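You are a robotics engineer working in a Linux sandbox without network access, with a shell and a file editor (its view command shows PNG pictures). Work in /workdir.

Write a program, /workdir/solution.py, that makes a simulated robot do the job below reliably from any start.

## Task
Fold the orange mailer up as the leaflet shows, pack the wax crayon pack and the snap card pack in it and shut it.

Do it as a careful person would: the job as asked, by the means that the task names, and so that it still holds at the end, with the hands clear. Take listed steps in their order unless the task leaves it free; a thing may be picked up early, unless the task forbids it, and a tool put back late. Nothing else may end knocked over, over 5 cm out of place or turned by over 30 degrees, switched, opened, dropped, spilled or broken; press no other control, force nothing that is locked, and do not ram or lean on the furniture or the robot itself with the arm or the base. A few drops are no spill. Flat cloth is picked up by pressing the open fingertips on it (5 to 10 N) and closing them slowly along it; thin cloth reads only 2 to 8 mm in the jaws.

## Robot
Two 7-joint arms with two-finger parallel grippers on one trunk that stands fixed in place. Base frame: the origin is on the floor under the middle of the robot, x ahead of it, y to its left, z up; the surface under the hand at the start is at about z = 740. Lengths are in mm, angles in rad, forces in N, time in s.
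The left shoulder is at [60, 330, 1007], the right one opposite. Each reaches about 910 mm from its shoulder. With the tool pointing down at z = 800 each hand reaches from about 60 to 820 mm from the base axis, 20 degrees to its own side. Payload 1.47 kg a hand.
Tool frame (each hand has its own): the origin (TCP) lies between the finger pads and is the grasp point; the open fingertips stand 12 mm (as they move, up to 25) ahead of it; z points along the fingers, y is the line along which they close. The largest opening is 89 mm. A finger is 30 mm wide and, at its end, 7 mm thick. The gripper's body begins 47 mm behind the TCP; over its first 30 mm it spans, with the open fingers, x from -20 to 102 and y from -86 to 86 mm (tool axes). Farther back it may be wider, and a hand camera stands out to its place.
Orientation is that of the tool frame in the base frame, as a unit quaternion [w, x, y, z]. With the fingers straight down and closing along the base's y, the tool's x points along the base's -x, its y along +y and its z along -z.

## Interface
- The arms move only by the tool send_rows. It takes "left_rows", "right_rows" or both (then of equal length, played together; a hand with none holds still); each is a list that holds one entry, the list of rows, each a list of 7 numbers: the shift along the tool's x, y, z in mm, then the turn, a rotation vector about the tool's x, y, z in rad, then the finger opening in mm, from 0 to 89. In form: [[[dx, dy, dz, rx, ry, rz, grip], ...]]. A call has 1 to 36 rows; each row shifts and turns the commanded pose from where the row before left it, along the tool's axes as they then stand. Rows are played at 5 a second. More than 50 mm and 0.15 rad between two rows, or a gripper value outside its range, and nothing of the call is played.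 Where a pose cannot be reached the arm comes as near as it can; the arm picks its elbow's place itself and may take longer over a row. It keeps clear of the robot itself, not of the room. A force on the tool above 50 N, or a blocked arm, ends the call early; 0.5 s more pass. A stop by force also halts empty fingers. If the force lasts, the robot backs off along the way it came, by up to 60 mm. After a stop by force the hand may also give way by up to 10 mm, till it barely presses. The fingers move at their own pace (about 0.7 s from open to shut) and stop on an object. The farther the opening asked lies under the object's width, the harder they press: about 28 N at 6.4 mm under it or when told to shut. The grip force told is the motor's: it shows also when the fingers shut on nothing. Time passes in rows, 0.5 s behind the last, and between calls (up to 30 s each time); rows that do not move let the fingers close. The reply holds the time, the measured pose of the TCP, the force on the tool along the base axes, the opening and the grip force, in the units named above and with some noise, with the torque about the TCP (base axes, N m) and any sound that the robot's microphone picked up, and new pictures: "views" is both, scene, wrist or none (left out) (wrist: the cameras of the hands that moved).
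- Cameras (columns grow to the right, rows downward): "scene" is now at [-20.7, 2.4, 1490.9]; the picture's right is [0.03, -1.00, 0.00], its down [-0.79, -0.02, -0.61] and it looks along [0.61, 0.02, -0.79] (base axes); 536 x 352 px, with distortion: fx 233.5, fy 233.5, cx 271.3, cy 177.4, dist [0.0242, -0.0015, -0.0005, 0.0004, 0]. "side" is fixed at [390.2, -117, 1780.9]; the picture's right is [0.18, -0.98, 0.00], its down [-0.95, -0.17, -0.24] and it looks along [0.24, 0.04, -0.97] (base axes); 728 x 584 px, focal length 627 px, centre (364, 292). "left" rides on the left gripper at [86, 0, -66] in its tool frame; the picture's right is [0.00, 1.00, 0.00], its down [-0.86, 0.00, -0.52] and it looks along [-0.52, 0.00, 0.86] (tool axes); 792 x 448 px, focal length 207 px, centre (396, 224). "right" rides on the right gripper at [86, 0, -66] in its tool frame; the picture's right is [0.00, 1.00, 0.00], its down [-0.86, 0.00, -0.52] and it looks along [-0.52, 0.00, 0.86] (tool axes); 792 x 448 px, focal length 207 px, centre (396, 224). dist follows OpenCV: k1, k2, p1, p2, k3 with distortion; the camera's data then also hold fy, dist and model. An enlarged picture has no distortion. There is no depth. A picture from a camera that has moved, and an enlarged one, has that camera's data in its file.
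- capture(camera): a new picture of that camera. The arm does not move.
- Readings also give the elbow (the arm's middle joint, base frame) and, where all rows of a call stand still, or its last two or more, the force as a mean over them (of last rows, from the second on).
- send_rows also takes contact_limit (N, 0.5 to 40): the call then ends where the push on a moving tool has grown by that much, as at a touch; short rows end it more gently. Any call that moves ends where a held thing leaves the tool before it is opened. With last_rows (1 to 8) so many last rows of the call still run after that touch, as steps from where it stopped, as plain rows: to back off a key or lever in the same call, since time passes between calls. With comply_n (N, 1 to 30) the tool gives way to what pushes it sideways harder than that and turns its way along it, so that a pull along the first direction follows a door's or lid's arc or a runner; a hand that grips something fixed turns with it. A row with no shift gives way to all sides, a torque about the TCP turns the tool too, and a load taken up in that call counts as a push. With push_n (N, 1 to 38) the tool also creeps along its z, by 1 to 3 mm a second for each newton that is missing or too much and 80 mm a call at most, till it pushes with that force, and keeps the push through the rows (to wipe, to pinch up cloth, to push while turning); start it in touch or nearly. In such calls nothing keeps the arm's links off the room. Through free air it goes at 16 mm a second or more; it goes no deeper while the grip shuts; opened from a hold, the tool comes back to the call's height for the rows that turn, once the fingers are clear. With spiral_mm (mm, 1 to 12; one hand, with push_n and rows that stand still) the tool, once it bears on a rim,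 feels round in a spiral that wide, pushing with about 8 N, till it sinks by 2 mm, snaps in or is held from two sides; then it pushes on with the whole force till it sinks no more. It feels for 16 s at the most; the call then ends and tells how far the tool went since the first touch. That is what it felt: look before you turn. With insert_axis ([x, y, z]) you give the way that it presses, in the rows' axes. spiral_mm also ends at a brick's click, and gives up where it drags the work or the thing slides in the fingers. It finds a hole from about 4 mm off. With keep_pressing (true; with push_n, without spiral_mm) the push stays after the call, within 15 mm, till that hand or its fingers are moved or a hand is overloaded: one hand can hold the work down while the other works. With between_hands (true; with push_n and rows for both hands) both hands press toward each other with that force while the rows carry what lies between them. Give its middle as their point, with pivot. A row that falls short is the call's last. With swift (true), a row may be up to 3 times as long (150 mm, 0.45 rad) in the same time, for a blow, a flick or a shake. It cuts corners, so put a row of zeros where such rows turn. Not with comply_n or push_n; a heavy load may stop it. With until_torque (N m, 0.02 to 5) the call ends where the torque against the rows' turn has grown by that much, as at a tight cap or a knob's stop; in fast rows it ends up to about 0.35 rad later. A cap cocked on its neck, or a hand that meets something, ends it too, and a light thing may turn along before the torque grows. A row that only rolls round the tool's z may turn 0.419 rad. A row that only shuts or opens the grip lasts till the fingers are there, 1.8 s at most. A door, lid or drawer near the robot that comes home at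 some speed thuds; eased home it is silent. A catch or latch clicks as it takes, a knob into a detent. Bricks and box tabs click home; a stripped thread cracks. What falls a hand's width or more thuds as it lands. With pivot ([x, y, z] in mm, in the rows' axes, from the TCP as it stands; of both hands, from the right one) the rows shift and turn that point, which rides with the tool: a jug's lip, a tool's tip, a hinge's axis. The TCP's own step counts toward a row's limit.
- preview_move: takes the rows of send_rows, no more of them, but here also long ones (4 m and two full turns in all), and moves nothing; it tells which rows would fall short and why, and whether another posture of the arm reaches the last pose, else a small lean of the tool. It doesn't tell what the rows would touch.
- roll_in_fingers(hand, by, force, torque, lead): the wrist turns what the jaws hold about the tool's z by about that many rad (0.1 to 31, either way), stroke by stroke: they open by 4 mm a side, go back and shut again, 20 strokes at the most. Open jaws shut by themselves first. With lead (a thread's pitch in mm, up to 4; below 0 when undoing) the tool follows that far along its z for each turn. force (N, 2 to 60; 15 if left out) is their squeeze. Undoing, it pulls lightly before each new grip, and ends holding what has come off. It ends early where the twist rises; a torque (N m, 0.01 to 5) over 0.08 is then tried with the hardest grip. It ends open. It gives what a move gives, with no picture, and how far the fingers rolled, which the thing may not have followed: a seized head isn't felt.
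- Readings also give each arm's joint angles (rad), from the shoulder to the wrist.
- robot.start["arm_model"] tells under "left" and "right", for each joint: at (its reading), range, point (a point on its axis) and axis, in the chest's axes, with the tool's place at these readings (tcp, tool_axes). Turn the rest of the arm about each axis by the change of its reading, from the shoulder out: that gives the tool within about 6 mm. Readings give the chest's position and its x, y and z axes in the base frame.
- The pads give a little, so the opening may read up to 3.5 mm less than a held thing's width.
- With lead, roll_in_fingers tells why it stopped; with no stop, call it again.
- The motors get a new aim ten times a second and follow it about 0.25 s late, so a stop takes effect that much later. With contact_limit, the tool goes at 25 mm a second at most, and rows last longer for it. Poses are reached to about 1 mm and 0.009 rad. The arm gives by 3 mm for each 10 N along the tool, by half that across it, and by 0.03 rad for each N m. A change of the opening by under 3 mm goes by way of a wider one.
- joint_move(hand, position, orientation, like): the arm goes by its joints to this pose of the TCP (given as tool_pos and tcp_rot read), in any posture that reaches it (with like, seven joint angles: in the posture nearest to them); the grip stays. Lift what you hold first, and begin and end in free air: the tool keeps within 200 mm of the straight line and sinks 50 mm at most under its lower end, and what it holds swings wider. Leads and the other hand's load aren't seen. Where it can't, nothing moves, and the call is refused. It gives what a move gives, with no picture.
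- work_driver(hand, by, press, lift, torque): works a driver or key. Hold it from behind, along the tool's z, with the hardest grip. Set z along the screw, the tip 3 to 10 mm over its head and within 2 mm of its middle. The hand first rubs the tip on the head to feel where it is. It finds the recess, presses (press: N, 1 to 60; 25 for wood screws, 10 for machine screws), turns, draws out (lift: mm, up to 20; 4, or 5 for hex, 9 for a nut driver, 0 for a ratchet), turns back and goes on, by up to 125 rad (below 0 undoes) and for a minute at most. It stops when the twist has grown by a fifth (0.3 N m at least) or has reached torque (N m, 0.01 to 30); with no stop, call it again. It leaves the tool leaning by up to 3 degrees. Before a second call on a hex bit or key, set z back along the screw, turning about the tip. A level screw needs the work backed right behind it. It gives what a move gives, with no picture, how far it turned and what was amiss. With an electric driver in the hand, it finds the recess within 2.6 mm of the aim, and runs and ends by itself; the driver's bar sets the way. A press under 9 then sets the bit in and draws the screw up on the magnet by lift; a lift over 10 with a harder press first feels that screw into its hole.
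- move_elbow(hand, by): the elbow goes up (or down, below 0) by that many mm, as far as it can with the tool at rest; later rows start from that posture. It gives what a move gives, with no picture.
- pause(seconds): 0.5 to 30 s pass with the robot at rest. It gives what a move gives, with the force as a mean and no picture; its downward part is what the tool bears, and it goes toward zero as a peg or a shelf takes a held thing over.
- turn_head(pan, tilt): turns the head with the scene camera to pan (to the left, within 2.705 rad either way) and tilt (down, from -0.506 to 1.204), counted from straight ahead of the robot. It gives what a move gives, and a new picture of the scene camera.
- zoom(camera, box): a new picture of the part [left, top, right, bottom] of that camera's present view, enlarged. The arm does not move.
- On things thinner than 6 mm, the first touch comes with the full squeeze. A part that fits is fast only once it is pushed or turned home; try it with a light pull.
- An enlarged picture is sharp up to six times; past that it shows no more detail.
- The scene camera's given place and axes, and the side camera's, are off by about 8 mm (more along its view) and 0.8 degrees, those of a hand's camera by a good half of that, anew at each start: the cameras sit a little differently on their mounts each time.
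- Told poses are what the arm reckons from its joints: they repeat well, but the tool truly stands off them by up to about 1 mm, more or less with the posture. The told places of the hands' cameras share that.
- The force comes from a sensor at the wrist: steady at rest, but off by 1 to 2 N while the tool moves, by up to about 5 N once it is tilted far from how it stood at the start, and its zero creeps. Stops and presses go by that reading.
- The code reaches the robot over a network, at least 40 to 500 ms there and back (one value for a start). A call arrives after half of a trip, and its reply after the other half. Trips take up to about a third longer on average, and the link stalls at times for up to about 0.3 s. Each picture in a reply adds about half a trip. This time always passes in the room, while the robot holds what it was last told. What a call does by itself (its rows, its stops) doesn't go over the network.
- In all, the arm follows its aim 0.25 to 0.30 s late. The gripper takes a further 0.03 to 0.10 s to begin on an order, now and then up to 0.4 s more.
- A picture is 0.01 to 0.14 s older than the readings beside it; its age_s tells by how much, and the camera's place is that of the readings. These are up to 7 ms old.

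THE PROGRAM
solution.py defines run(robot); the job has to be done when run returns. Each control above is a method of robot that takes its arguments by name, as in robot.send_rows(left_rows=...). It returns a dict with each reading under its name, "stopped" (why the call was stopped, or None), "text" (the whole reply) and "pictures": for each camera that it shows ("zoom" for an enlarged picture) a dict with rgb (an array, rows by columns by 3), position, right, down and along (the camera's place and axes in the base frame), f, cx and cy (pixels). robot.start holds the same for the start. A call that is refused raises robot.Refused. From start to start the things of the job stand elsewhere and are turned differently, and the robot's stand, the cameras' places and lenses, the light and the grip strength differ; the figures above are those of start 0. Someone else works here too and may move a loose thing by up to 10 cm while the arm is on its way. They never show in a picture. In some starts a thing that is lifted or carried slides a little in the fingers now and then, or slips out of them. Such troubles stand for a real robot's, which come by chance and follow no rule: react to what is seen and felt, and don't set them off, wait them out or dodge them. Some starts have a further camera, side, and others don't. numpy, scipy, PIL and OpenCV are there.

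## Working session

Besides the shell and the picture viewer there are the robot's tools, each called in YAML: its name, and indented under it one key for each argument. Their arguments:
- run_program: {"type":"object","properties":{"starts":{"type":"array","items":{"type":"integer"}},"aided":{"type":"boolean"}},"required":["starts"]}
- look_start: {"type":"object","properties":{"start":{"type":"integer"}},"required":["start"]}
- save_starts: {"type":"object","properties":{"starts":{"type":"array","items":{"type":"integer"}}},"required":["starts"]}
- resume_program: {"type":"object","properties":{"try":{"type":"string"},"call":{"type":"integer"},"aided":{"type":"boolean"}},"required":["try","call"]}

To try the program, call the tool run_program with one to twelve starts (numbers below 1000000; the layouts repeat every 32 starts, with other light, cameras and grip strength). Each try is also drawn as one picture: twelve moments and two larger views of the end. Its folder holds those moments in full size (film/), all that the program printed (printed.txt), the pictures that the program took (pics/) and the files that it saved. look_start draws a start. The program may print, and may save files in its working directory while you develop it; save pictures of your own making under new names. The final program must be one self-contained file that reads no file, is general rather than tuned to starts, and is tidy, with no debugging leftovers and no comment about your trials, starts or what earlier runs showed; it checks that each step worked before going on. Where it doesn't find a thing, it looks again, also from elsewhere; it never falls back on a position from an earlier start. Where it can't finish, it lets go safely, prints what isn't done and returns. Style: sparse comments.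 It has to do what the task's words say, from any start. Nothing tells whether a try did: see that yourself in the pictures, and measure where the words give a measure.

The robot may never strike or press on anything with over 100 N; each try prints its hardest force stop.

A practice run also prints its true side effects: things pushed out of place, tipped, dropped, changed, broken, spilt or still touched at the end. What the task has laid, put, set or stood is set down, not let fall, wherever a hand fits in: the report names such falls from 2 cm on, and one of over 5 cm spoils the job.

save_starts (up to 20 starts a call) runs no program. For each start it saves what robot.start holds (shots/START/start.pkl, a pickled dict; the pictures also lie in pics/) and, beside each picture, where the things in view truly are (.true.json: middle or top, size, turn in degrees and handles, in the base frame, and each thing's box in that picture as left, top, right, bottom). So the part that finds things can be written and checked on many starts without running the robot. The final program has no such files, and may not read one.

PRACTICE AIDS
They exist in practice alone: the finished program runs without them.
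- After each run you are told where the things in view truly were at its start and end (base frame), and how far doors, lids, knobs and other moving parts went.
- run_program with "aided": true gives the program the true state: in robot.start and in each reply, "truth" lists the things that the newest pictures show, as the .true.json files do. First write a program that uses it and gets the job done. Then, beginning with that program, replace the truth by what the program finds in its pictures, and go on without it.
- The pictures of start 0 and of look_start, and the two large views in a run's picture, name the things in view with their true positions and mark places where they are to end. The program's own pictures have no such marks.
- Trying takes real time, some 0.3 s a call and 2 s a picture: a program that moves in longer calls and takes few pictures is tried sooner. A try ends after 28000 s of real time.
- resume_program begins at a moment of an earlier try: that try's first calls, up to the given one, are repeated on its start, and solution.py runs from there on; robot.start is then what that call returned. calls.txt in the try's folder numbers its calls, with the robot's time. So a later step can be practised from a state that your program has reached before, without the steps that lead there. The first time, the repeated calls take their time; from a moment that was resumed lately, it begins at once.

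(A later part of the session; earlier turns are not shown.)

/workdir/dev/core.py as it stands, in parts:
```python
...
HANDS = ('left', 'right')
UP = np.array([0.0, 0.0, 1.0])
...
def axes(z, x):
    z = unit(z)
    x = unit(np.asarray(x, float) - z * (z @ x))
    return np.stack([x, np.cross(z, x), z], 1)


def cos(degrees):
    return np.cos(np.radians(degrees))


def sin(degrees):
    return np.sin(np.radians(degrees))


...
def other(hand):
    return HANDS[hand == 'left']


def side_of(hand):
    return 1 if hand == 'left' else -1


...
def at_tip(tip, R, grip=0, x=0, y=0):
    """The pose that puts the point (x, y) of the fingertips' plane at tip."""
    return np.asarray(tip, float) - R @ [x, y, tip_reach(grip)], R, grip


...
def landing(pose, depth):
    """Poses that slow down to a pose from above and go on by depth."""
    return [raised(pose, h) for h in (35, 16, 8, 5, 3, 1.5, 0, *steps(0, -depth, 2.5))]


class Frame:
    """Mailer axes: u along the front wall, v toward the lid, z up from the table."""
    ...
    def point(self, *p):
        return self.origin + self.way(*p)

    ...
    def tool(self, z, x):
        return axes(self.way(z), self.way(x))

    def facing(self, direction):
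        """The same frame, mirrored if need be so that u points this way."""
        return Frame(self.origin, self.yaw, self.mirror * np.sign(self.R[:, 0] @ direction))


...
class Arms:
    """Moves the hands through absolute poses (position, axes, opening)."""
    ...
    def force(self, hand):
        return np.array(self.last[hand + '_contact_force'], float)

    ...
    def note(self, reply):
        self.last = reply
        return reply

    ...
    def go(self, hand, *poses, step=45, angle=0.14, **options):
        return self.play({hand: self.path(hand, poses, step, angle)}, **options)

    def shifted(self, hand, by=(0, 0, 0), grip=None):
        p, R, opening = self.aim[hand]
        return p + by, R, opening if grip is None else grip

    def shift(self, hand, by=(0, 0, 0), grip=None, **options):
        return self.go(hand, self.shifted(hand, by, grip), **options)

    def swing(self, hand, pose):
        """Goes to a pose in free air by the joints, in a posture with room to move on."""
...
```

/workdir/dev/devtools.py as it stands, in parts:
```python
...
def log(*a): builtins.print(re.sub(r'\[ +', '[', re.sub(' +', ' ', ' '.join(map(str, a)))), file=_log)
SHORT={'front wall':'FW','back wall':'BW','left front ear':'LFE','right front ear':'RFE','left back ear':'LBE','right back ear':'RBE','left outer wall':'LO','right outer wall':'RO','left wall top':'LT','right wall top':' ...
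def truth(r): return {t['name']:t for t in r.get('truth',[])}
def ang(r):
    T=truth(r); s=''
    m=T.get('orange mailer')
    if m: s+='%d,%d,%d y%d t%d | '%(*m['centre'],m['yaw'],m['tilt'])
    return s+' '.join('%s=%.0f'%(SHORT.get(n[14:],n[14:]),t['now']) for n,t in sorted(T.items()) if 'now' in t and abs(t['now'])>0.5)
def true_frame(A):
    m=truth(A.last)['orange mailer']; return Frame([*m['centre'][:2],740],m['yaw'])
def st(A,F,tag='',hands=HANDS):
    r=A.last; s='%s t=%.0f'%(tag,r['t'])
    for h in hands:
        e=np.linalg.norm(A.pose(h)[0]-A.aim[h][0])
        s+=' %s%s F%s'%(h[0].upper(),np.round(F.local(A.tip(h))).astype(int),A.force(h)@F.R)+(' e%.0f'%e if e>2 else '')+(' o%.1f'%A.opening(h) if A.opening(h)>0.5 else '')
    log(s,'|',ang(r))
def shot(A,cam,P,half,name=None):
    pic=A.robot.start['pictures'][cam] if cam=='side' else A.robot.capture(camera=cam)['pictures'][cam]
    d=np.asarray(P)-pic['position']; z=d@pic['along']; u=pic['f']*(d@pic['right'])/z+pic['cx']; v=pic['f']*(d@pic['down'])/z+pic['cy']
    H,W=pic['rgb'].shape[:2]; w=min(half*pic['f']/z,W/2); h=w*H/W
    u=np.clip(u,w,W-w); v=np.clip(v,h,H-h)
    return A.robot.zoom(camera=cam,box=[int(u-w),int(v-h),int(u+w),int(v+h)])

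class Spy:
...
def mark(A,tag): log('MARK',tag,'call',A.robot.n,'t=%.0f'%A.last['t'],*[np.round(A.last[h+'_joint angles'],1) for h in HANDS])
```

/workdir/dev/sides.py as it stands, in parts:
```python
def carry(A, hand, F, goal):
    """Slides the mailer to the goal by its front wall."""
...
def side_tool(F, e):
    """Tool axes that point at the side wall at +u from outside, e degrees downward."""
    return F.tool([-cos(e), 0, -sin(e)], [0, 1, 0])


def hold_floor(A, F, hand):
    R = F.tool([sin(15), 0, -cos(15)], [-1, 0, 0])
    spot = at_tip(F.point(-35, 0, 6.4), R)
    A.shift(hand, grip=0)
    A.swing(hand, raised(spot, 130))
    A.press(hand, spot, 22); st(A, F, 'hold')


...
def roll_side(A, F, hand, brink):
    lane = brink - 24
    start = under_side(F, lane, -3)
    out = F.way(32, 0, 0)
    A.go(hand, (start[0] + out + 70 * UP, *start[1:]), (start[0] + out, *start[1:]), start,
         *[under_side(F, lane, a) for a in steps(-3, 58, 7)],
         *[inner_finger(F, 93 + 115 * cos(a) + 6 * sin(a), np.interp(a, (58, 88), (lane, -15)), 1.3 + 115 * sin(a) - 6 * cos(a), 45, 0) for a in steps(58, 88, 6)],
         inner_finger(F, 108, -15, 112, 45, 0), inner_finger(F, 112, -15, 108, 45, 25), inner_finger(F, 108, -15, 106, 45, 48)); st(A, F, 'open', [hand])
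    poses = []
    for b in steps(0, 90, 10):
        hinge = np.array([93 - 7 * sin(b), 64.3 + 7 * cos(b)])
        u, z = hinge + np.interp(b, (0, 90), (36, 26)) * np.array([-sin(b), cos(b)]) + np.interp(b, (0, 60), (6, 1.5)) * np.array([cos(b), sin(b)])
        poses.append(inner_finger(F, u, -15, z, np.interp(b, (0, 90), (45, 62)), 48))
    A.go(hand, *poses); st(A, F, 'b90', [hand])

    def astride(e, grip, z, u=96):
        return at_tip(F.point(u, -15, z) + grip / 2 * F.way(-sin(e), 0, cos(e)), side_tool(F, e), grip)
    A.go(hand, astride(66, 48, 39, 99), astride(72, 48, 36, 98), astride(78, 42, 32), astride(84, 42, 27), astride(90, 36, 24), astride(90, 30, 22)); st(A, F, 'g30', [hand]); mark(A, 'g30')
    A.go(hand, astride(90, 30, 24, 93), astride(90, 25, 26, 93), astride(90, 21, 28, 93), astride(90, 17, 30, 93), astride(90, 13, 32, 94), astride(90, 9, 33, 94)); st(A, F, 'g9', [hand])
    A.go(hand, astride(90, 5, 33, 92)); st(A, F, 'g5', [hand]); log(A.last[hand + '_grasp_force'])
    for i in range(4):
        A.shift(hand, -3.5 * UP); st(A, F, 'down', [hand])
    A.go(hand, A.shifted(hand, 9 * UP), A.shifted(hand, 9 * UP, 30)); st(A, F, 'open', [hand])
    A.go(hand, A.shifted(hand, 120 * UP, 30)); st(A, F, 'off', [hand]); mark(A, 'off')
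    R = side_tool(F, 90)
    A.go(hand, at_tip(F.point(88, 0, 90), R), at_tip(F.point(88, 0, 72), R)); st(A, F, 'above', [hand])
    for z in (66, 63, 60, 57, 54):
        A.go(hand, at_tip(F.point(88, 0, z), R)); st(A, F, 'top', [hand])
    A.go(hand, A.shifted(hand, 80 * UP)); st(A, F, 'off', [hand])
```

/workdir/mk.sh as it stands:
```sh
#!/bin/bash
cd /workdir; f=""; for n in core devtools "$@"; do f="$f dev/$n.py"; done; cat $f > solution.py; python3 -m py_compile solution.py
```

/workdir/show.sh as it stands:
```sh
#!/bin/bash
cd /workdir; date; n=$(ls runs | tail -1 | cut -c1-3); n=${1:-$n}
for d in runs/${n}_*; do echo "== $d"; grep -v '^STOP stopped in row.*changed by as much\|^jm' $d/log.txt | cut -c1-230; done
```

resume_program:
  try: "027_start0"
  call: 95
  aided: true

```text
start 0: the program ran to its end; ended at 270 s after 19 calls; force stops 0; side effects: gift mailer is still touched; picture: runs/029_start0/film.png
truly, at the start (base frame, mm): orange mailer middle [547.0, 40.0, 741.0], turned -108.0 degrees; wax crayon pack middle [614.0, 295.0, 749.0], turned 163.0 degrees; orange mailer inside top [551.0, 39.0, 743.0], turned -108.0 degrees; snap card pack middle [696.0, -403.0, 749.0], turned 177.0 degrees; orange mailer right inner wall middle [486.0, -144.0, 741.0], turned to 0.0 degrees (shut 90.0, open 0.0); orange mailer right wall top middle [497.0, -112.0, 741.0], turned to 0.0 degrees (shut 90.0, open 0.0); orange mailer right outer wall middle [508.0, -79.0, 741.0], turned to -0.0 degrees (shut 90.0, open 0.0); orange mailer right front ear middle [429.0, -42.0, 741.0], turned to -0.0 degrees (shut 90.0, open 0.0); orange mailer right back ear middle [593.0, -96.0, 741.0], turned to 0.0 degrees (shut 90.0, open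 0.0); orange mailer left front ear middle [501.0, 176.0, 741.0], turned to -0.0 degrees (shut 90.0, open 0.0); orange mailer front wall middle [464.0, 68.0, 741.0], turned to 0.0 degrees (shut 90.0, open 0.0); orange mailer left outer wall middle [586.0, 159.0, 741.0], turned to -0.0 degrees (shut 90.0, open 0.0); orange mailer left wall top middle [597.0, 192.0, 741.0], turned to 0.0 degrees (shut 90.0, open 0.0); orange mailer right lid wing middle [680.0, -115.0, 741.0], turned to 0.0 degrees (shut 90.0, open 0.0); orange mailer left inner wall middle [608.0, 224.0, 741.0], turned to 0.0 degrees (shut 90.0, open 0.0); orange mailer back wall middle [631.0, 12.0, 741.0], turned to -0.0 degrees (shut 90.0, open 0.0)
truly, at the end (base frame, mm): orange mailer middle [366.0, 1.0, 741.0], turned -90.0 degrees; wax crayon pack middle [614.0, 295.0, 749.0], turned 163.0 degrees; orange mailer inside top [370.0, 1.0, 743.0], turned -90.0 degrees; snap card pack middle [696.0, -403.0, 749.0], turned 177.0 degrees; orange mailer right front ear middle [333.0, -88.0, 772.0], turned to 90.7 degrees (shut 90.0, open 0.0); orange mailer right back ear middle [398.0, -90.0, 773.0], turned to 88.2 degrees (shut 90.0, open 0.0); orange mailer back wall middle [423.0, 1.0, 773.0], turned to 87.5 degrees (shut 90.0, open 0.0); orange mailer front wall middle [309.0, 2.0, 773.0], turned to 89.1 degrees (shut 90.0, open 0.0); orange mailer right outer wall middle [365.0, -124.0, 742.0], turned to 0.9 degrees (shut 90.0, open 0.0); orange mailer left wall top middle [366.0, 91.0, 804.0], turned to 92.9 degrees (shut 90.0, open 0.0); orange mailer left lid wing middle [466.0, 106.0, 842.0], turned to 0.0 degrees (shut 90.0, open 0.0); orange mailer right wall top middle [364.0, -159.0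, 742.0], turned to 0.0 degrees (shut 90.0, open 0.0); orange mailer left inner wall middle [366.0, 88.0, 773.0], turned to 86.4 degrees (shut 90.0, open 0.0); orange mailer left outer wall middle [366.0, 95.0, 773.0], turned to 89.6 degrees (shut 90.0, open 0.0); orange mailer left front ear middle [334.0, 91.0, 772.0], turned to 89.5 degrees (shut 90.0, open 0.0); orange mailer lid middle [465.0, 0.0, 842.0], turned to -44.3 degrees (shut 90.0, open 0.0)
truly, parts that move: orange mailer right inner wall turns from 90 (shut) to 0 (open) degrees: 0 at the start, 0 to 0 on the way, -0 at the end; orange mailer right wall top turns from 90 (shut) to 0 (open) degrees: 0 at the start, 0 to 0 on the way, 0 at the end; orange mailer right outer wall turns from 90 (shut) to 0 (open) degrees: -0 at the start, -0 to 1.5 on the way, 0.9 at the end; orange mailer right front ear turns from 90 (shut) to 0 (open) degrees: -0 at the start, -0 to 90.7 on the way, 90.7 at the end; orange mailer right back ear turns from 90 (shut) to 0 (open) degrees: 0 at the start, 0 to 88.2 on the way, 88.2 at the end; orange mailer left front ear turns from 90 (shut) to 0 (open) degrees: -0 at the start, -0 to 92.6 on the way, 89.5 at the end; orange mailer front wall turns from 90 (shut) to 0 (open) degrees: 0 at the start, 0 to 89.4 on the way, 89.1 at the end; orange mailer left outer wall turns from 90 (shut) to 0 (open) degrees: -0 at the start, -0 to 90.4 on the way, 89.6 at the end
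```

```bash
cd /workdir; ./show.sh
```

```text
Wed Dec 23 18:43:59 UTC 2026
== runs/029_start0
MARK hold call 1 t=240 [0. -0.4 -0.3 2.8 0.7 1.1 -0.7] [0.7 0.2 0.1 2.6 0.6 0.3 1.7]
open t=245 L[125 -16 89] F[0.2 0.7 0.5] o47.5 | 365,1,741 y-90 t0 | BW=88 FW=89 LBE=89 LFE=92 LI=4 LO=81 LT=5 RBE=88 RFE=91
b90 t=248 L[81 -15 56] F[-0.6 0.9 2.4] o48.0 | 365,1,741 y-90 t0 | BW=88 FW=89 LBE=89 LFE=92 LI=12 LO=88 LT=80 RBE=88 RFE=91
g30 t=251 L[80 -16 22] F[-2.2 0.8 -0.3] o30.5 | 365,1,741 y-90 t0 | BW=88 FW=89 LBE=90 LFE=92 LI=55 LO=90 LT=99 lid=-44 RBE=88 RFE=91
MARK g30 call 4 t=251 [0.5 0.1 0.3 2.6 -0. 0.5 0.7] [0.7 0.2 0.1 2.6 0.6 0.3 1.7]
g9 t=253 L[90 -16 31] F[-2. 1.6 -5.9] o9.6 | 365,1,743 y-90 t1 | BW=88 FW=89 LBE=90 LFE=90 LI=110 LO=90 LT=70 RBE=88 RFE=91 RO=2
g5 t=254 L[90 -15 31] F[-1.3 0.2 -6.7] o9.1 | 365,1,743 y-90 t1 | BW=88 FW=89 LBE=90 LFE=90 LI=110 LO=90 LT=70 RBE=88 RFE=91 RO=2
17.8
down t=255 L[90 -15 28] F[1. 0.5 -4.3] o9.1 | 365,1,742 y-90 t0 | BW=88 FW=89 LBE=90 LFE=90 LI=109 LO=90 LT=71 RBE=88 RFE=91 RO=1
down t=256 L[90 -15 28] F[4.9 -1.7 3.7] e2 o9.1 | 365,1,741 y-90 t0 | BW=88 FW=89 LBE=90 LFE=90 LI=109 LO=90 LT=71 RBE=88 RFE=91 RO=1
down t=257 L[90 -15 28] F[7.3 -4.3 11.8] e5 o9.1 | 365,1,741 y-90 t0 | BW=88 FW=89 LBE=90 LFE=90 LI=109 LO=90 LT=71 RBE=88 RFE=91 RO=1
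down t=258 L[90 -15 27] F[7.1 -6.9 18.7] e8 o9.6 | 365,1,741 y-90 t0 | BW=88 FW=89 LBE=90 LFE=90 LI=103 LO=90 LT=77 RBE=88 RFE=91 RO=1
open t=260 L[89 -16 28] F[0.2 0.4 0. ] o29.5 | 365,1,741 y-90 t0 | BW=88 FW=89 LBE=90 LFE=90 LI=101 LO=90 LT=78 RBE=88 RFE=91 RO=1
off t=262 L[90 -15 148] F[-0.4 0.3 0.1] o29.5 | 365,1,741 y-90 t0 | BW=88 FW=89 LBE=90 LFE=90 LI=101 LO=90 LT=78 lid=-44 RBE=88 RFE=91 RO=1
MARK off call 12 t=262 [0.4 -0.3 0.2 2.5 0.1 0.9 0.6] [0.7 0.2 0.1 2.6 0.6 0.3 1.7]
above t=263 L[88 0 73] F[0.4 0.6 0.3] | 365,1,741 y-90 t0 | BW=88 FW=89 LBE=90 LFE=90 LI=101 LO=90 LT=78 RBE=88 RFE=91 RO=1
SOUND 14 heard: click, click
top t=264 L[87 0 67] F[0.7 -0.4 3. ] | 365,1,741 y-90 t0 | BW=88 FW=89 LBE=90 LFE=90 LI=98 LO=90 LT=81 RBE=88 RFE=91 RO=1
top t=265 L[87 0 67] F[0.3 -2.3 8.5] e4 | 365,1,741 y-90 t0 | BW=88 FW=89 LBE=90 LFE=90 LI=98 LO=90 LT=81 RBE=88 RFE=91 RO=1
top t=266 L[87 0 66] F[1.5 -4.8 14.6] e6 | 365,1,741 y-90 t0 | BW=88 FW=89 LBE=90 LFE=90 LI=96 LO=90 LT=84 RBE=88 RFE=91 RO=1
top t=267 L[87 0 66] F[2.5 -6.2 19.4] e9 | 365,1,741 y-90 t0 | BW=88 FW=89 LBE=90 LFE=90 LI=90 LO=90 LT=90 RBE=88 RFE=91 RO=1
top t=268 L[87 1 65] F[2.8 -9. 26.4] e11 | 366,1,741 y-90 t0 | BW=88 FW=89 LBE=90 LFE=90 LI=86 LO=90 LT=94 RBE=88 RFE=91 RO=1
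off t=270 L[89 -1 134] F[-0. 0.5 -0.4] | 366,1,741 y-90 t0 | BW=88 FW=89 LFE=90 LI=86 LO=90 LT=93 lid=-44 RBE=88 RFE=91 RO=1
88.19586634635925
```

```bash
cd /workdir; python3 - <<'E'
s=open('dev/sides.py').read()
s=s[:s.index("    A.go(hand, astride(66, 48, 39, 99)")]+'''    A.go(hand, astride(66, 48, 39, 99), astride(72, 48, 36, 98), astride(78, 42, 32), astride(84, 42, 27), astride(90, 36, 24), astride(90, 30, 22)); st(A, F, 'g30', [hand])
    A.go(hand, astride(90, 30, 24, 93), astride(90, 25, 26, 93), astride(90, 21, 28, 93), astride(90, 17, 30, 93), astride(90, 13, 32, 94), astride(90, 9, 33, 94), astride(90, 0, 32, 89.5)); st(A, F, 'g0', [hand])
    for depth in (12, 4, 4, 4):
        A.shift(hand, -depth * UP, step=4); st(A, F, 'down', [hand])
        if 'click' in A.last['text'] or A.force(hand)[2] > 32:
            break
    A.go(hand, astride(90, 0, 25, 89.5), astride(90, 30, 25, 104.5), astride(90, 30, 90, 104.5), astride(90, 0, 90, 88)); st(A, F, 'open', [hand])
    A.go(hand, *landing(astride(90, 0, 65.5, 88), 8.5)[2:]); st(A, F, 'top', [hand])
    A.go(hand, A.shifted(hand, 12 * UP), A.shifted(hand, F.way(30, 0, 90))); st(A, F, 'off', [hand])


def withdraw(A, F, hand):
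    A.go(hand, A.shifted(hand, 12 * UP), A.shifted(hand, F.way(-20, 0, 130)), A.shifted(hand, F.way(-150, 0, 150)))
'''
open('dev/sides.py','w').write(s)
E
cat > dev/e13.py <<'E'

def pack(A, hand, name, F, width, level, across):
    t = truth(A.robot.capture(camera='scene'))[name]
    way = np.array([cos(t['yaw']), sin(t['yaw']), 0])
    c = np.array([*t['centre'][:2], 745.])
    way *= np.sign(way @ (c - A.chains[hand].points[0]))
    R = axes(-UP, way)
    A.shift(hand, grip=width + 24)
    A.swing(hand, at_tip(c + 110 * UP, R, width))
    grasp = at_tip(c, R, width)
    A.go(hand, (grasp[0] + 25 * UP, R, width + 24), (grasp[0], R, width + 24), (grasp[0], R, width - 7)); st(A, F, 'grasp', [hand])
    Q = F.tool(-UP, across)
    goal = at_tip(F.point(0, 4, level + 5), Q, width)[0]
    A.go(hand, (grasp[0] + 90 * UP, R, width - 7), (np.r_[goal[:2], grasp[0][2] + 90], Q, width - 7), (goal + 12 * UP, Q, width - 7)); st(A, F, 'above', [hand]); log(A.force(hand))
    A.go(hand, (goal - 3 * UP, Q, width - 7), contact_limit=3); st(A, F, 'down', [hand])
    A.go(hand, A.shifted(hand, grip=width + 8), A.shifted(hand, 130 * UP, width + 8), A.shifted(hand, [0, side_of(hand) * 220, 150], width + 8)); st(A, F, 'put', [hand])
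    log(truth(A.note(A.robot.capture(camera='scene'))).get(name))

def run(robot):
    A = Arms(Spy(robot)); t0 = time.time(); edge = 348
    for h in HANDS: A.aim[h] = (*A.aim[h][:2], 0)
    F = true_frame(A).facing([0, 1, 0])
    A.shift('left', [0, 150, 40])
    withdraw(A, F, 'right')
    h = 'right'
    F = true_frame(A).facing([0, side_of(h), 0])
    A.swing(h, at_tip(F.point(240, -20, 130), side_tool(F, 45)))
    hold_floor(A, F, other(h))
    mark(A, 'hold')
    roll_side(A, F, h, edge - F.origin[0])
    A.shift(h, F.way(130, 0, 30))
    withdraw(A, F, other(h))
    mark(A, 'rolled')
    carry(A, 'right', true_frame(A).facing([0,-1,0]), Frame([480, 0, 740], -90))
    A.shift('right', [0, -200, 30])
    mark(A, 'carried')
    F = true_frame(A)
    pack(A, 'right', 'snap card pack', F, 56, 2.5, [0, -1, 0] if False else [0, 1, 0])
    pack(A, 'left', 'wax crayon pack', F, 52, 21.5, [1, 0, 0])
    mark(A, 'packed')
    shot(A, 'scene', F.point(0, 0, 50), 250)
    log(time.time() - t0)
E
./mk.sh cage walls sides e13; tail -2 runs/029_start0/calls.txt
```

```text
113 268.5 s send_rows
114 270.0 s send_rows
```

resume_program:
  try: "029_start0"
  call: 114
  aided: true

```text
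start 0: the program crashed; ended at 377 s after 39 calls; force stops 0; side effects: none; picture: runs/030_start0/film.png
truly, at the start (base frame, mm): orange mailer middle [547.0, 40.0, 741.0], turned -108.0 degrees; wax crayon pack middle [614.0, 295.0, 749.0], turned 163.0 degrees; orange mailer inside top [551.0, 39.0, 743.0], turned -108.0 degrees; snap card pack middle [696.0, -403.0, 749.0], turned 177.0 degrees; orange mailer right inner wall middle [486.0, -144.0, 741.0], turned to 0.0 degrees (shut 90.0, open 0.0); orange mailer right wall top middle [497.0, -112.0, 741.0], turned to 0.0 degrees (shut 90.0, open 0.0); orange mailer right outer wall middle [508.0, -79.0, 741.0], turned to -0.0 degrees (shut 90.0, open 0.0); orange mailer right front ear middle [429.0, -42.0, 741.0], turned to -0.0 degrees (shut 90.0, open 0.0); orange mailer right back ear middle [593.0, -96.0, 741.0], turned to 0.0 degrees (shut 90.0, open 0.0); orange mailer left front ear middle [501.0, 176.0, 741.0], turned to -0.0 degrees (shut 90.0, open 0.0); orange mailer front wall middle [464.0, 68.0, 741.0], turned to 0.0 degrees (shut 90.0, open 0.0); orange mailer left outer wall middle [586.0, 159.0, 741.0], turned to -0.0 degrees (shut 90.0, open 0.0); orange mailer left wall top middle [597.0, 192.0, 741.0], turned to 0.0 degrees (shut 90.0, open 0.0); orange mailer right lid wing middle [680.0, -115.0, 741.0], turned to 0.0 degrees (shut 90.0, open 0.0); orange mailer left inner wall middle [608.0, 224.0, 741.0], turned to 0.0 degrees (shut 90.0, open 0.0); orange mailer back wall middle [631.0, 12.0, 741.0], turned to -0.0 degrees (shut 90.0, open 0.0)
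truly, at the end (base frame, mm): orange mailer middle [396.0, 199.0, 786.0], turned -84.0 degrees; wax crayon pack middle [614.0, 306.0, 749.0], turned 163.0 degrees; orange mailer inside top [399.0, 199.0, 784.0], turned -84.0 degrees; snap card pack middle [696.0, -399.0, 749.0], turned 176.0 degrees; orange mailer front wall middle [388.0, 198.0, 850.0], turned to 89.9 degrees (shut 90.0, open 0.0); orange mailer left wall top middle [437.0, 294.0, 824.0], turned to 92.8 degrees (shut 90.0, open 0.0); orange mailer right wall top middle [455.0, 114.0, 824.0], turned to 89.7 degrees (shut 90.0, open 0.0); orange mailer left front ear middle [393.0, 289.0, 830.0], turned to 89.5 degrees (shut 90.0, open 0.0); orange mailer left inner wall middle [413.0, 287.0, 805.0], turned to 86.6 degrees (shut 90.0, open 0.0); orange mailer left outer wall middle [412.0, 294.0, 805.0], turned to 89.6 degrees (shut 90.0, open 0.0); orange mailer lid middle [536.0, 212.0, 770.0], turned to -39.8 degrees (shut 90.0, open 0.0); orange mailer right inner wall middle [430.0, 115.0, 805.0], turned to 89.6 degrees (shut 90.0, open 0.0); orange mailer right outer wall middle [430.0, 108.0, 805.0], turned to 89.5 degrees (shut 90.0, open 0.0); orange mailer back wall middle [455.0, 205.0, 758.0], turned to 87.5 degrees (shut 90.0, open 0.0); orange mailer left back ear middle [431.0, 293.0, 778.0], turned to 89.5 degrees (shut 90.0, open 0.0); orange mailer left lid wing middle [526.0, 317.0, 770.0], turned to 0.0 degrees (shut 90.0, open 0.0)
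truly, parts that move: orange mailer right inner wall turns from 90 (shut) to 0 (open) degrees: 0 at the start, 0 to 109.5 on the way, 89.6 at the end; orange mailer right wall top turns from 90 (shut) to 0 (open) degrees: 0 at the start, 0 to 99.1 on the way, 89.7 at the end; orange mailer right outer wall turns from 90 (shut) to 0 (open) degrees: -0 at the start, -0 to 90.4 on the way, 89.5 at the end; orange mailer right front ear turns from 90 (shut) to 0 (open) degrees: -0 at the start, -0 to 90.7 on the way, 89.5 at the end; orange mailer right back ear turns from 90 (shut) to 0 (open) degrees: 0 at the start, 0 to 90.1 on the way, 89.5 at the end; orange mailer left front ear turns from 90 (shut) to 0 (open) degrees: -0 at the start, -0 to 92.5 on the way, 89.5 at the end; orange mailer front wall turns from 90 (shut) to 0 (open) degrees: 0 at the start, 0 to 89.9 on the way, 89.9 at the end; orange mailer left outer wall turns from 90 (shut) to 0 (open) degrees: -0 at the start, -0 to 90.4 on the way, 89.6 at the end
Traceback (most recent call last):
  File "solution.py", line 551, in run
    mark(A, 'packed')
    ~~~~^^^^^^^^^^^^^
  File "solution.py", line 272, in mark
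    def mark(A,tag): log('MARK',tag,'call',A.robot.n,'t=%.0f'%A.last['t'],*[np.round(A.last[h+'_joint angles'],1) for h in HANDS])
                                                              ~~~~~~^^^^^
KeyError: 't'
```

```bash
cd /workdir; ./show.sh
```

```text
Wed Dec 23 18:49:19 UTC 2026
== runs/030_start0
hold t=288 L[-34 1 6] F[-1.4 -3.2 21.4] e11 R[240 -20 130] F[0.3 -0.6 -0.2] | 365,0,741 y-90 t0 | BW=88 FW=89 LBE=90 LFE=90 LI=86 LO=90 LT=93 lid=-44 RBE=88 RFE=91
MARK hold call 8 t=288 [0.7 0.2 0.1 2.5 0.6 0.3 1.7] [0.1 -0.4 -0.3 2.8 0.8 1.1 -0.7]
open t=294 R[125 -15 89] F[1. -0.1 0.1] o48.0 | 365,0,741 y-91 t0 | BW=88 FW=89 LBE=90 LFE=90 LI=86 LO=90 LT=93 RBE=88 RFE=91 RI=4 RO=81 RT=5
b90 t=296 R[81 -14 55] F[0.1 0.6 1.8] o48.5 | 366,0,741 y-91 t0 | BW=88 FW=89 LBE=90 LFE=90 LI=86 LO=90 LT=93 RBE=89 RFE=91 RI=12 RO=88 RT=81
g30 t=299 R[81 -15 22] F[-1.4 0. 0.8] o30.0 | 366,0,741 y-91 t0 | BW=88 FW=89 LBE=90 LFE=90 LI=86 LO=90 LT=93 RBE=90 RFE=90 RI=57 RO=90 RT=99
g0 t=301 R[90 -15 30] F[-1.4 0.3 -5.9] o9.1 | 366,-1,742 y-91 t0 | BW=88 FW=89 LBE=90 LFE=90 LI=86 LO=90 LT=93 RBE=90 RFE=90 RI=110 RO=90 RT=70
down t=303 R[90 -15 28] F[6.8 -8.3 20.5] e9 o9.1 | 366,-1,741 y-90 t0 | BW=88 FW=89 LBE=90 LFE=90 LI=86 LO=90 LT=93 RBE=90 RFE=90 RI=109 RO=90 RT=72
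SOUND 14 heard: click, click
down t=304 R[90 -15 27] F[8.2 -10.7 26.8] e11 o9.6 | 366,-1,741 y-90 t0 | BW=88 FW=89 LBE=90 LFE=90 LI=86 LO=90 LT=93 RBE=90 RFE=90 RI=101 RO=90 RT=80
open t=306 R[89 -15 90] F[0.1 0.1 -0.4] | 366,-1,741 y-90 t0 | BW=88 FW=89 LBE=90 LFE=90 LI=86 LO=90 LT=93 RBE=90 RFE=90 RI=99 RO=90 RT=80
top t=309 R[86 -15 66] F[2.5 -7.3 19.2] e9 | 367,-1,741 y-90 t0 | BW=88 FW=89 LBE=90 LFE=90 LI=86 LO=90 LT=93 RBE=90 RFE=90 RI=90 RO=90 RT=90
off t=310 R[118 -15 147] F[0.2 -0.3 -0.2] | 367,-1,741 y-90 t0 | BW=88 FW=89 LBE=90 LFE=90 LI=86 LO=90 LT=93 lid=-44 RI=90 RW=1 RO=90 RT=90
MARK rolled call 19 t=315 [0.5 -0.5 -0.2 2.7 0.2 0.8 1.7] [0.3 -0.6 -0. 2.6 -0. 1.1 0.3]
pinch t=321 R[-30 -57 38] F[0.7 -0.3 0.8] o2.9 | 367,-1,742 y-90 t0 | BW=88 FW=89 LBE=90 LFE=90 LI=86 LO=90 LT=93 RBE=90 RFE=90 RI=90 RO=90 RT=90
carried t=322 R[-29 -57 38] F[1.3 -1.2 3.4] o2.9 | 480,-2,742 y-90 t0 | BW=88 FW=90 LBE=90 LFE=90 LI=86 LO=90 LT=93 lid=-45 RBE=90 RFE=90 RI=90 RO=90 RT=90
MARK carried call 23 t=327 [0.5 -0.5 -0.2 2.7 0.2 0.8 1.7] [0. -0.2 0.4 2.3 0.1 1. 1.9]
grasp t=335 R[401 219 14] F[-0. -0.5 12.2] e10 o51.6 | 481,-2,741 y-90 t0 | BW=88 FW=90 LBE=90 LFE=90 LI=86 LO=90 LT=93 lid=-45 RW=1 RT=90
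STOP 28 stopped in row 3 (right hand): the held thing left the tool; the commanded pose is now the measured one
above t=336 R[401 206 28] F[0.2 -5.8 -7.2] o49.9 | 481,-2,741 y-90 t0 | BW=88 FW=90 LBE=90 LFE=90 LI=86 LO=90 LT=93 lid=-45 RW=1 RT=90
[-5.8 -0.2 -7.2]
down t=355 R[0 12 11] F[-0.4 0. -0.6] e11 o49.2 | 371,181,741 y-86 t0 | BW=88 FW=90 LI=86 LO=90 LT=93 lid=-45 RBE=90 RI=90 RW=1 RO=90 RT=90
put t=359 R[220 9 164] F[-0.2 -0.3 -0.8] e9 o64.3 | 371,184,741 y-85 t0 | BW=88 FW=90 LBE=90 LFE=90 LI=86 LO=90 LT=93 lid=-47 RI=90 RO=90 RT=90
{'name': 'snap card pack', 'centre': [696.0, -399.0, 749.0], 'size': [82.0, 56.0, 19.0], 'yaw': 176.0, 'tilt': 0, 'foot_top_z': [740.0, 759.0]}
grasp t=368 L[-296 139 19] F[0.4 -1.6 19.7] e16 o48.0 | 407,199,790 y-85 t60 | BW=88 LBE=90 LFE=90 LI=87 LO=90 LT=93 lid=-34 RBE=90 RW=1 RT=90 TF=6
above t=372 L[0 4 38] F[0.1 0.2 0.5] o45.1 | 396,199,786 y-84 t54 | BW=88 FW=90 LI=87 LT=93 lid=-40 RBE=90 RFE=90 RI=90 RW=1 RO=90 RT=90 TF=1
[0.2 -0.1 0.5]
down t=373 L[0 4 23] F[0.4 0.1 -0.1] o45.1 | 396,199,786 y-84 t54 | BW=88 FW=90 LBE=90 LI=87 lid=-40 RBE=90 RFE=90 RI=90 RW=1 RO=90 RT=90 TF=1
put t=376 L[-220 4 175] F[0.4 -0. 0. ] o60.0 | 396,199,786 y-84 t54 | BW=88 FW=90 LBE=90 LFE=90 LI=87 LO=90 LT=93 lid=-40 RFE=90 RI=90 RO=90 RT=90
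{'name': 'wax crayon pack', 'centre': [614.0, 306.0, 749.0], 'size': [95.0, 52.0, 18.0], 'yaw': 163.0, 'tilt': 0, 'foot_top_z': [740.0, 758.0]}
```

```bash
cd /workdir && ls && ls runs | tail -5 && cat mk.sh show.sh && wc -l dev/*.py && cat dev/core.py
```

```text
__pycache__
dev
mk.sh
pics
runs
shots
show.sh
solution.py
start0
tmp
026_start0
027_start0
028_start0
029_start0
030_start0
#!/bin/bash
cd /workdir; f=""; for n in core devtools "$@"; do f="$f dev/$n.py"; done; cat $f > solution.py; python3 -m py_compile solution.py
#!/bin/bash
cd /workdir; date; n=$(ls runs | tail -1 | cut -c1-3); n=${1:-$n}
for d in runs/${n}_*; do echo "== $d"; grep -v '^STOP stopped in row.*changed by as much\|^jm' $d/log.txt | cut -c1-230; done
   63 dev/cage.py
  231 dev/core.py
   41 dev/devtools.py
   19 dev/e1.py
   15 dev/e10.py
   10 dev/e11.py
   15 dev/e12.py
   42 dev/e13.py
   28 dev/e2.py
   23 dev/e3.py
   28 dev/e4.py
   19 dev/e5.py
   22 dev/e6.py
   16 dev/e7.py
   76 dev/e8.py
   20 dev/e9.py
  145 dev/lib0.py
   99 dev/sides.py
   33 dev/util.py
   77 dev/walls.py
 1022 total
import numpy as np
import cv2
from scipy.spatial.transform import Rotation

HANDS = ('left', 'right')
UP = np.array([0.0, 0.0, 1.0])
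GIVE = 0.46  # mm that a hand yields for each newton


class Failure(Exception):
    pass


def unit(v):
    v = np.asarray(v, float)
    return v / np.linalg.norm(v)


def turn(vector):
    return Rotation.from_rotvec(vector).as_matrix()


def turn_vector(R):
    return Rotation.from_matrix(R).as_rotvec()


def axes(z, x):
    z = unit(z)
    x = unit(np.asarray(x, float) - z * (z @ x))
    return np.stack([x, np.cross(z, x), z], 1)


def cos(degrees):
    return np.cos(np.radians(degrees))


def sin(degrees):
    return np.sin(np.radians(degrees))


def wrap(degrees):
    return (degrees + 180) % 360 - 180


def steps(a, b, size):
    return np.linspace(a, b, max(1, int(np.ceil(abs(b - a) / size))) + 1)[1:]


def other(hand):
    return HANDS[hand == 'left']


def side_of(hand):
    return 1 if hand == 'left' else -1


def tip_reach(grip):
    """How far the fingertips stand ahead of the TCP at this opening."""
    return np.sqrt(55.0 ** 2 - (grip / 2 - 9) ** 2) - 29.9


def at_tip(tip, R, grip=0, x=0, y=0):
    """The pose that puts the point (x, y) of the fingertips' plane at tip."""
    return np.asarray(tip, float) - R @ [x, y, tip_reach(grip)], R, grip


def raised(pose, height):
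    return pose[0] + height * UP, pose[1], pose[2]


def landing(pose, depth):
    """Poses that slow down to a pose from above and go on by depth."""
    return [raised(pose, h) for h in (35, 16, 8, 5, 3, 1.5, 0, *steps(0, -depth, 2.5))]


class Frame:
    """Mailer axes: u along the front wall, v toward the lid, z up from the table."""

    def __init__(self, origin, yaw, mirror=1):
        self.origin, self.yaw, self.mirror = np.array(origin, float), yaw, mirror
        self.R = turn(UP * np.radians(yaw)) * [mirror, 1, 1]

    def point(self, *p):
        return self.origin + self.way(*p)

    def way(self, *d):
        return self.R @ np.ravel(d)

    def local(self, p):
        return (np.asarray(p) - self.origin) @ self.R

    def tool(self, z, x):
        return axes(self.way(z), self.way(x))

    def facing(self, direction):
        """The same frame, mirrored if need be so that u points this way."""
        return Frame(self.origin, self.yaw, self.mirror * np.sign(self.R[:, 0] @ direction))


class Chain:
    """Kinematics of one arm, used to choose postures away from the joint limits."""

    def __init__(self, start, hand):
        model = start['arm_model'][hand]
        chest, place = np.array(start['chest axes'], float).T, np.array(start['chest position'], float)
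        self.hand, self.at = hand, np.array(model['at'])
        self.low, self.high = np.array(model['range']).T
        self.points = np.array(model['point']) @ chest.T + place
        self.axes = np.array([unit(a) for a in np.array(model['axis']) @ chest.T])
        self.tcp = chest @ model['tcp'] + place
        self.tool = Rotation.from_matrix(chest @ np.array(model['tool_axes']).T).as_matrix()
        self.cross = [np.cross(np.eye(3), a) for a in self.axes]

    def forward(self, q):
        R, shift, points, ways = np.eye(3), np.zeros(3), np.empty((7, 3)), np.empty((7, 3))
        for i, (K, angle) in enumerate(zip(self.cross, q - self.at)):
            points[i], ways[i] = R @ self.points[i] + shift, R @ self.axes[i]
            R = R @ (np.eye(3) + np.sin(angle) * K + (1 - np.cos(angle)) * K @ K)
            shift = points[i] - R @ self.points[i]
        return R @ self.tcp + shift, R @ self.tool, points, ways

    def solve(self, p, R, q, rest):
        for i in range(40):
            at, now, points, ways = self.forward(q)
            error = np.r_[(p - at) / 300, turn_vector(R @ now.T)]
            if i > 8 and np.linalg.norm(error) < 1e-3:
                break
            J = np.vstack([np.cross(ways, at - points).T / 300, ways.T])
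            change = J.T @ np.linalg.solve(J @ J.T + 2e-3 * np.eye(6), error)
            if i < 8:
                change += (np.eye(7) - np.linalg.pinv(J) @ J) @ (0.3 * (rest - q))
            q = np.clip(q + change * min(1, 0.5 / max(1e-9, abs(change).max())), self.low + 0.03, self.high - 0.03)
        return q, np.linalg.norm(error)

    def posture(self, p, R):
        reach = p - self.points[0]
        rest = np.array([-side_of(self.hand) * np.arctan2(reach[1], reach[0]), 0.3, 0, 1.6, 0, 1.2, 0])
        found = [self.solve(p, R, rest + [0, 0, 0, 0, q5, 0, q7], rest) for q7 in (0, -2, 2) for q5 in (0, -1.2, 1.2)]

        def cost(item):
            q, error = item
            return (100 * (error > 2e-3) + error + abs(q[2]) + 0.5 * abs(q[4]) + 0.3 * abs(q[6])
                    + 3 * max(0, abs(q[6]) - 2.6) + 2 * (q[5] < 0))
        return min(found, key=cost)[0]


class Arms:
    """Moves the hands through absolute poses (position, axes, opening)."""

    def __init__(self, robot):
        self.robot, self.last = robot, robot.start
        self.chains = {h: Chain(robot.start, h) for h in HANDS}
        self.aim = {h: (*self.pose(h), float(np.clip(self.opening(h), 0, 89))) for h in HANDS}

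    def pose(self, hand):
        w, x, y, z = self.last[hand + '_tcp_rot']
        return np.array(self.last[hand + '_tool_pos'], float), Rotation.from_quat([x, y, z, w]).as_matrix()

    def tip(self, hand):
        p, R = self.pose(hand)
        return p + R[:, 2] * tip_reach(self.opening(hand))

    def force(self, hand):
        return np.array(self.last[hand + '_contact_force'], float)

    def opening(self, hand):
        return self.last[hand + '_opening']

    def note(self, reply):
        self.last = reply
        return reply

    def wait(self, seconds):
        self.note(self.robot.pause(seconds=seconds))

    def path(self, hand, poses, step=45, angle=0.14):
        p, R, grip = self.aim[hand]
        path = []
        for q, Q, opening in poses:
            twist = turn_vector(R.T @ Q)
            count = max(np.linalg.norm(q - p) / step, np.linalg.norm(twist) / angle)
            path += [(p + (q - p) * k, R @ turn(twist * k), opening) for k in steps(0, 1, 1 / max(count, 1))]
            p, R = q, Q
        return path

    def play(self, paths, **options):
        """Plays the hands' paths together; False if the robot stopped them."""
        length = max(map(len, paths.values()))
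        for first in range(0, length, 36):
            rows = {}
            for hand, path in paths.items():
                rows[hand + '_rows'] = [[]]
                for i in range(first, min(first + 36, length)):
                    (p, R, _), (q, Q, grip) = self.aim[hand], path[min(i, len(path) - 1)]
                    rows[hand + '_rows'][0].append([*map(float, (*R.T @ (q - p), *turn_vector(R.T @ Q), grip))])
                    self.aim[hand] = q, Q, grip
            reply = self.note(self.robot.send_rows(**rows, **options))
            if reply['stopped'] or 'out of reach' in reply['text']:
                for hand in paths:
                    self.aim[hand] = (*self.pose(hand), self.aim[hand][2])
                return False
        return True

    def go(self, hand, *poses, step=45, angle=0.14, **options):
        return self.play({hand: self.path(hand, poses, step, angle)}, **options)

    def shifted(self, hand, by=(0, 0, 0), grip=None):
        p, R, opening = self.aim[hand]
        return p + by, R, opening if grip is None else grip

    def shift(self, hand, by=(0, 0, 0), grip=None, **options):
        return self.go(hand, self.shifted(hand, by, grip), **options)

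    def swing(self, hand, pose):
        """Goes to a pose in free air by the joints, in a posture with room to move on."""
        p, R, _ = pose
        x, y, z, w = map(float, Rotation.from_matrix(R).as_quat())
        like = self.chains[hand].posture(p, R)
        self.note(self.robot.joint_move(hand=hand, position=[*map(float, p)], orientation=[w, x, y, z],
                                        like=[*map(float, like)]))
        self.aim[hand] = p, R, self.aim[hand][2]

    def together(self, poses, step=45, angle=0.14, **options):
        return self.play({h: self.path(h, p, step, angle) for h, p in poses.items()}, **options)

    def press(self, hand, pose, newtons):
        """Comes down on the card at this pose and bears on it."""
        self.go(hand, *landing(pose, GIVE * newtons))
        for _ in range(2):
            force = self.force(hand)
            self.shift(hand, np.clip([*0.25 * force[:2], GIVE * (force[2] - newtons)], -4, 4))
```

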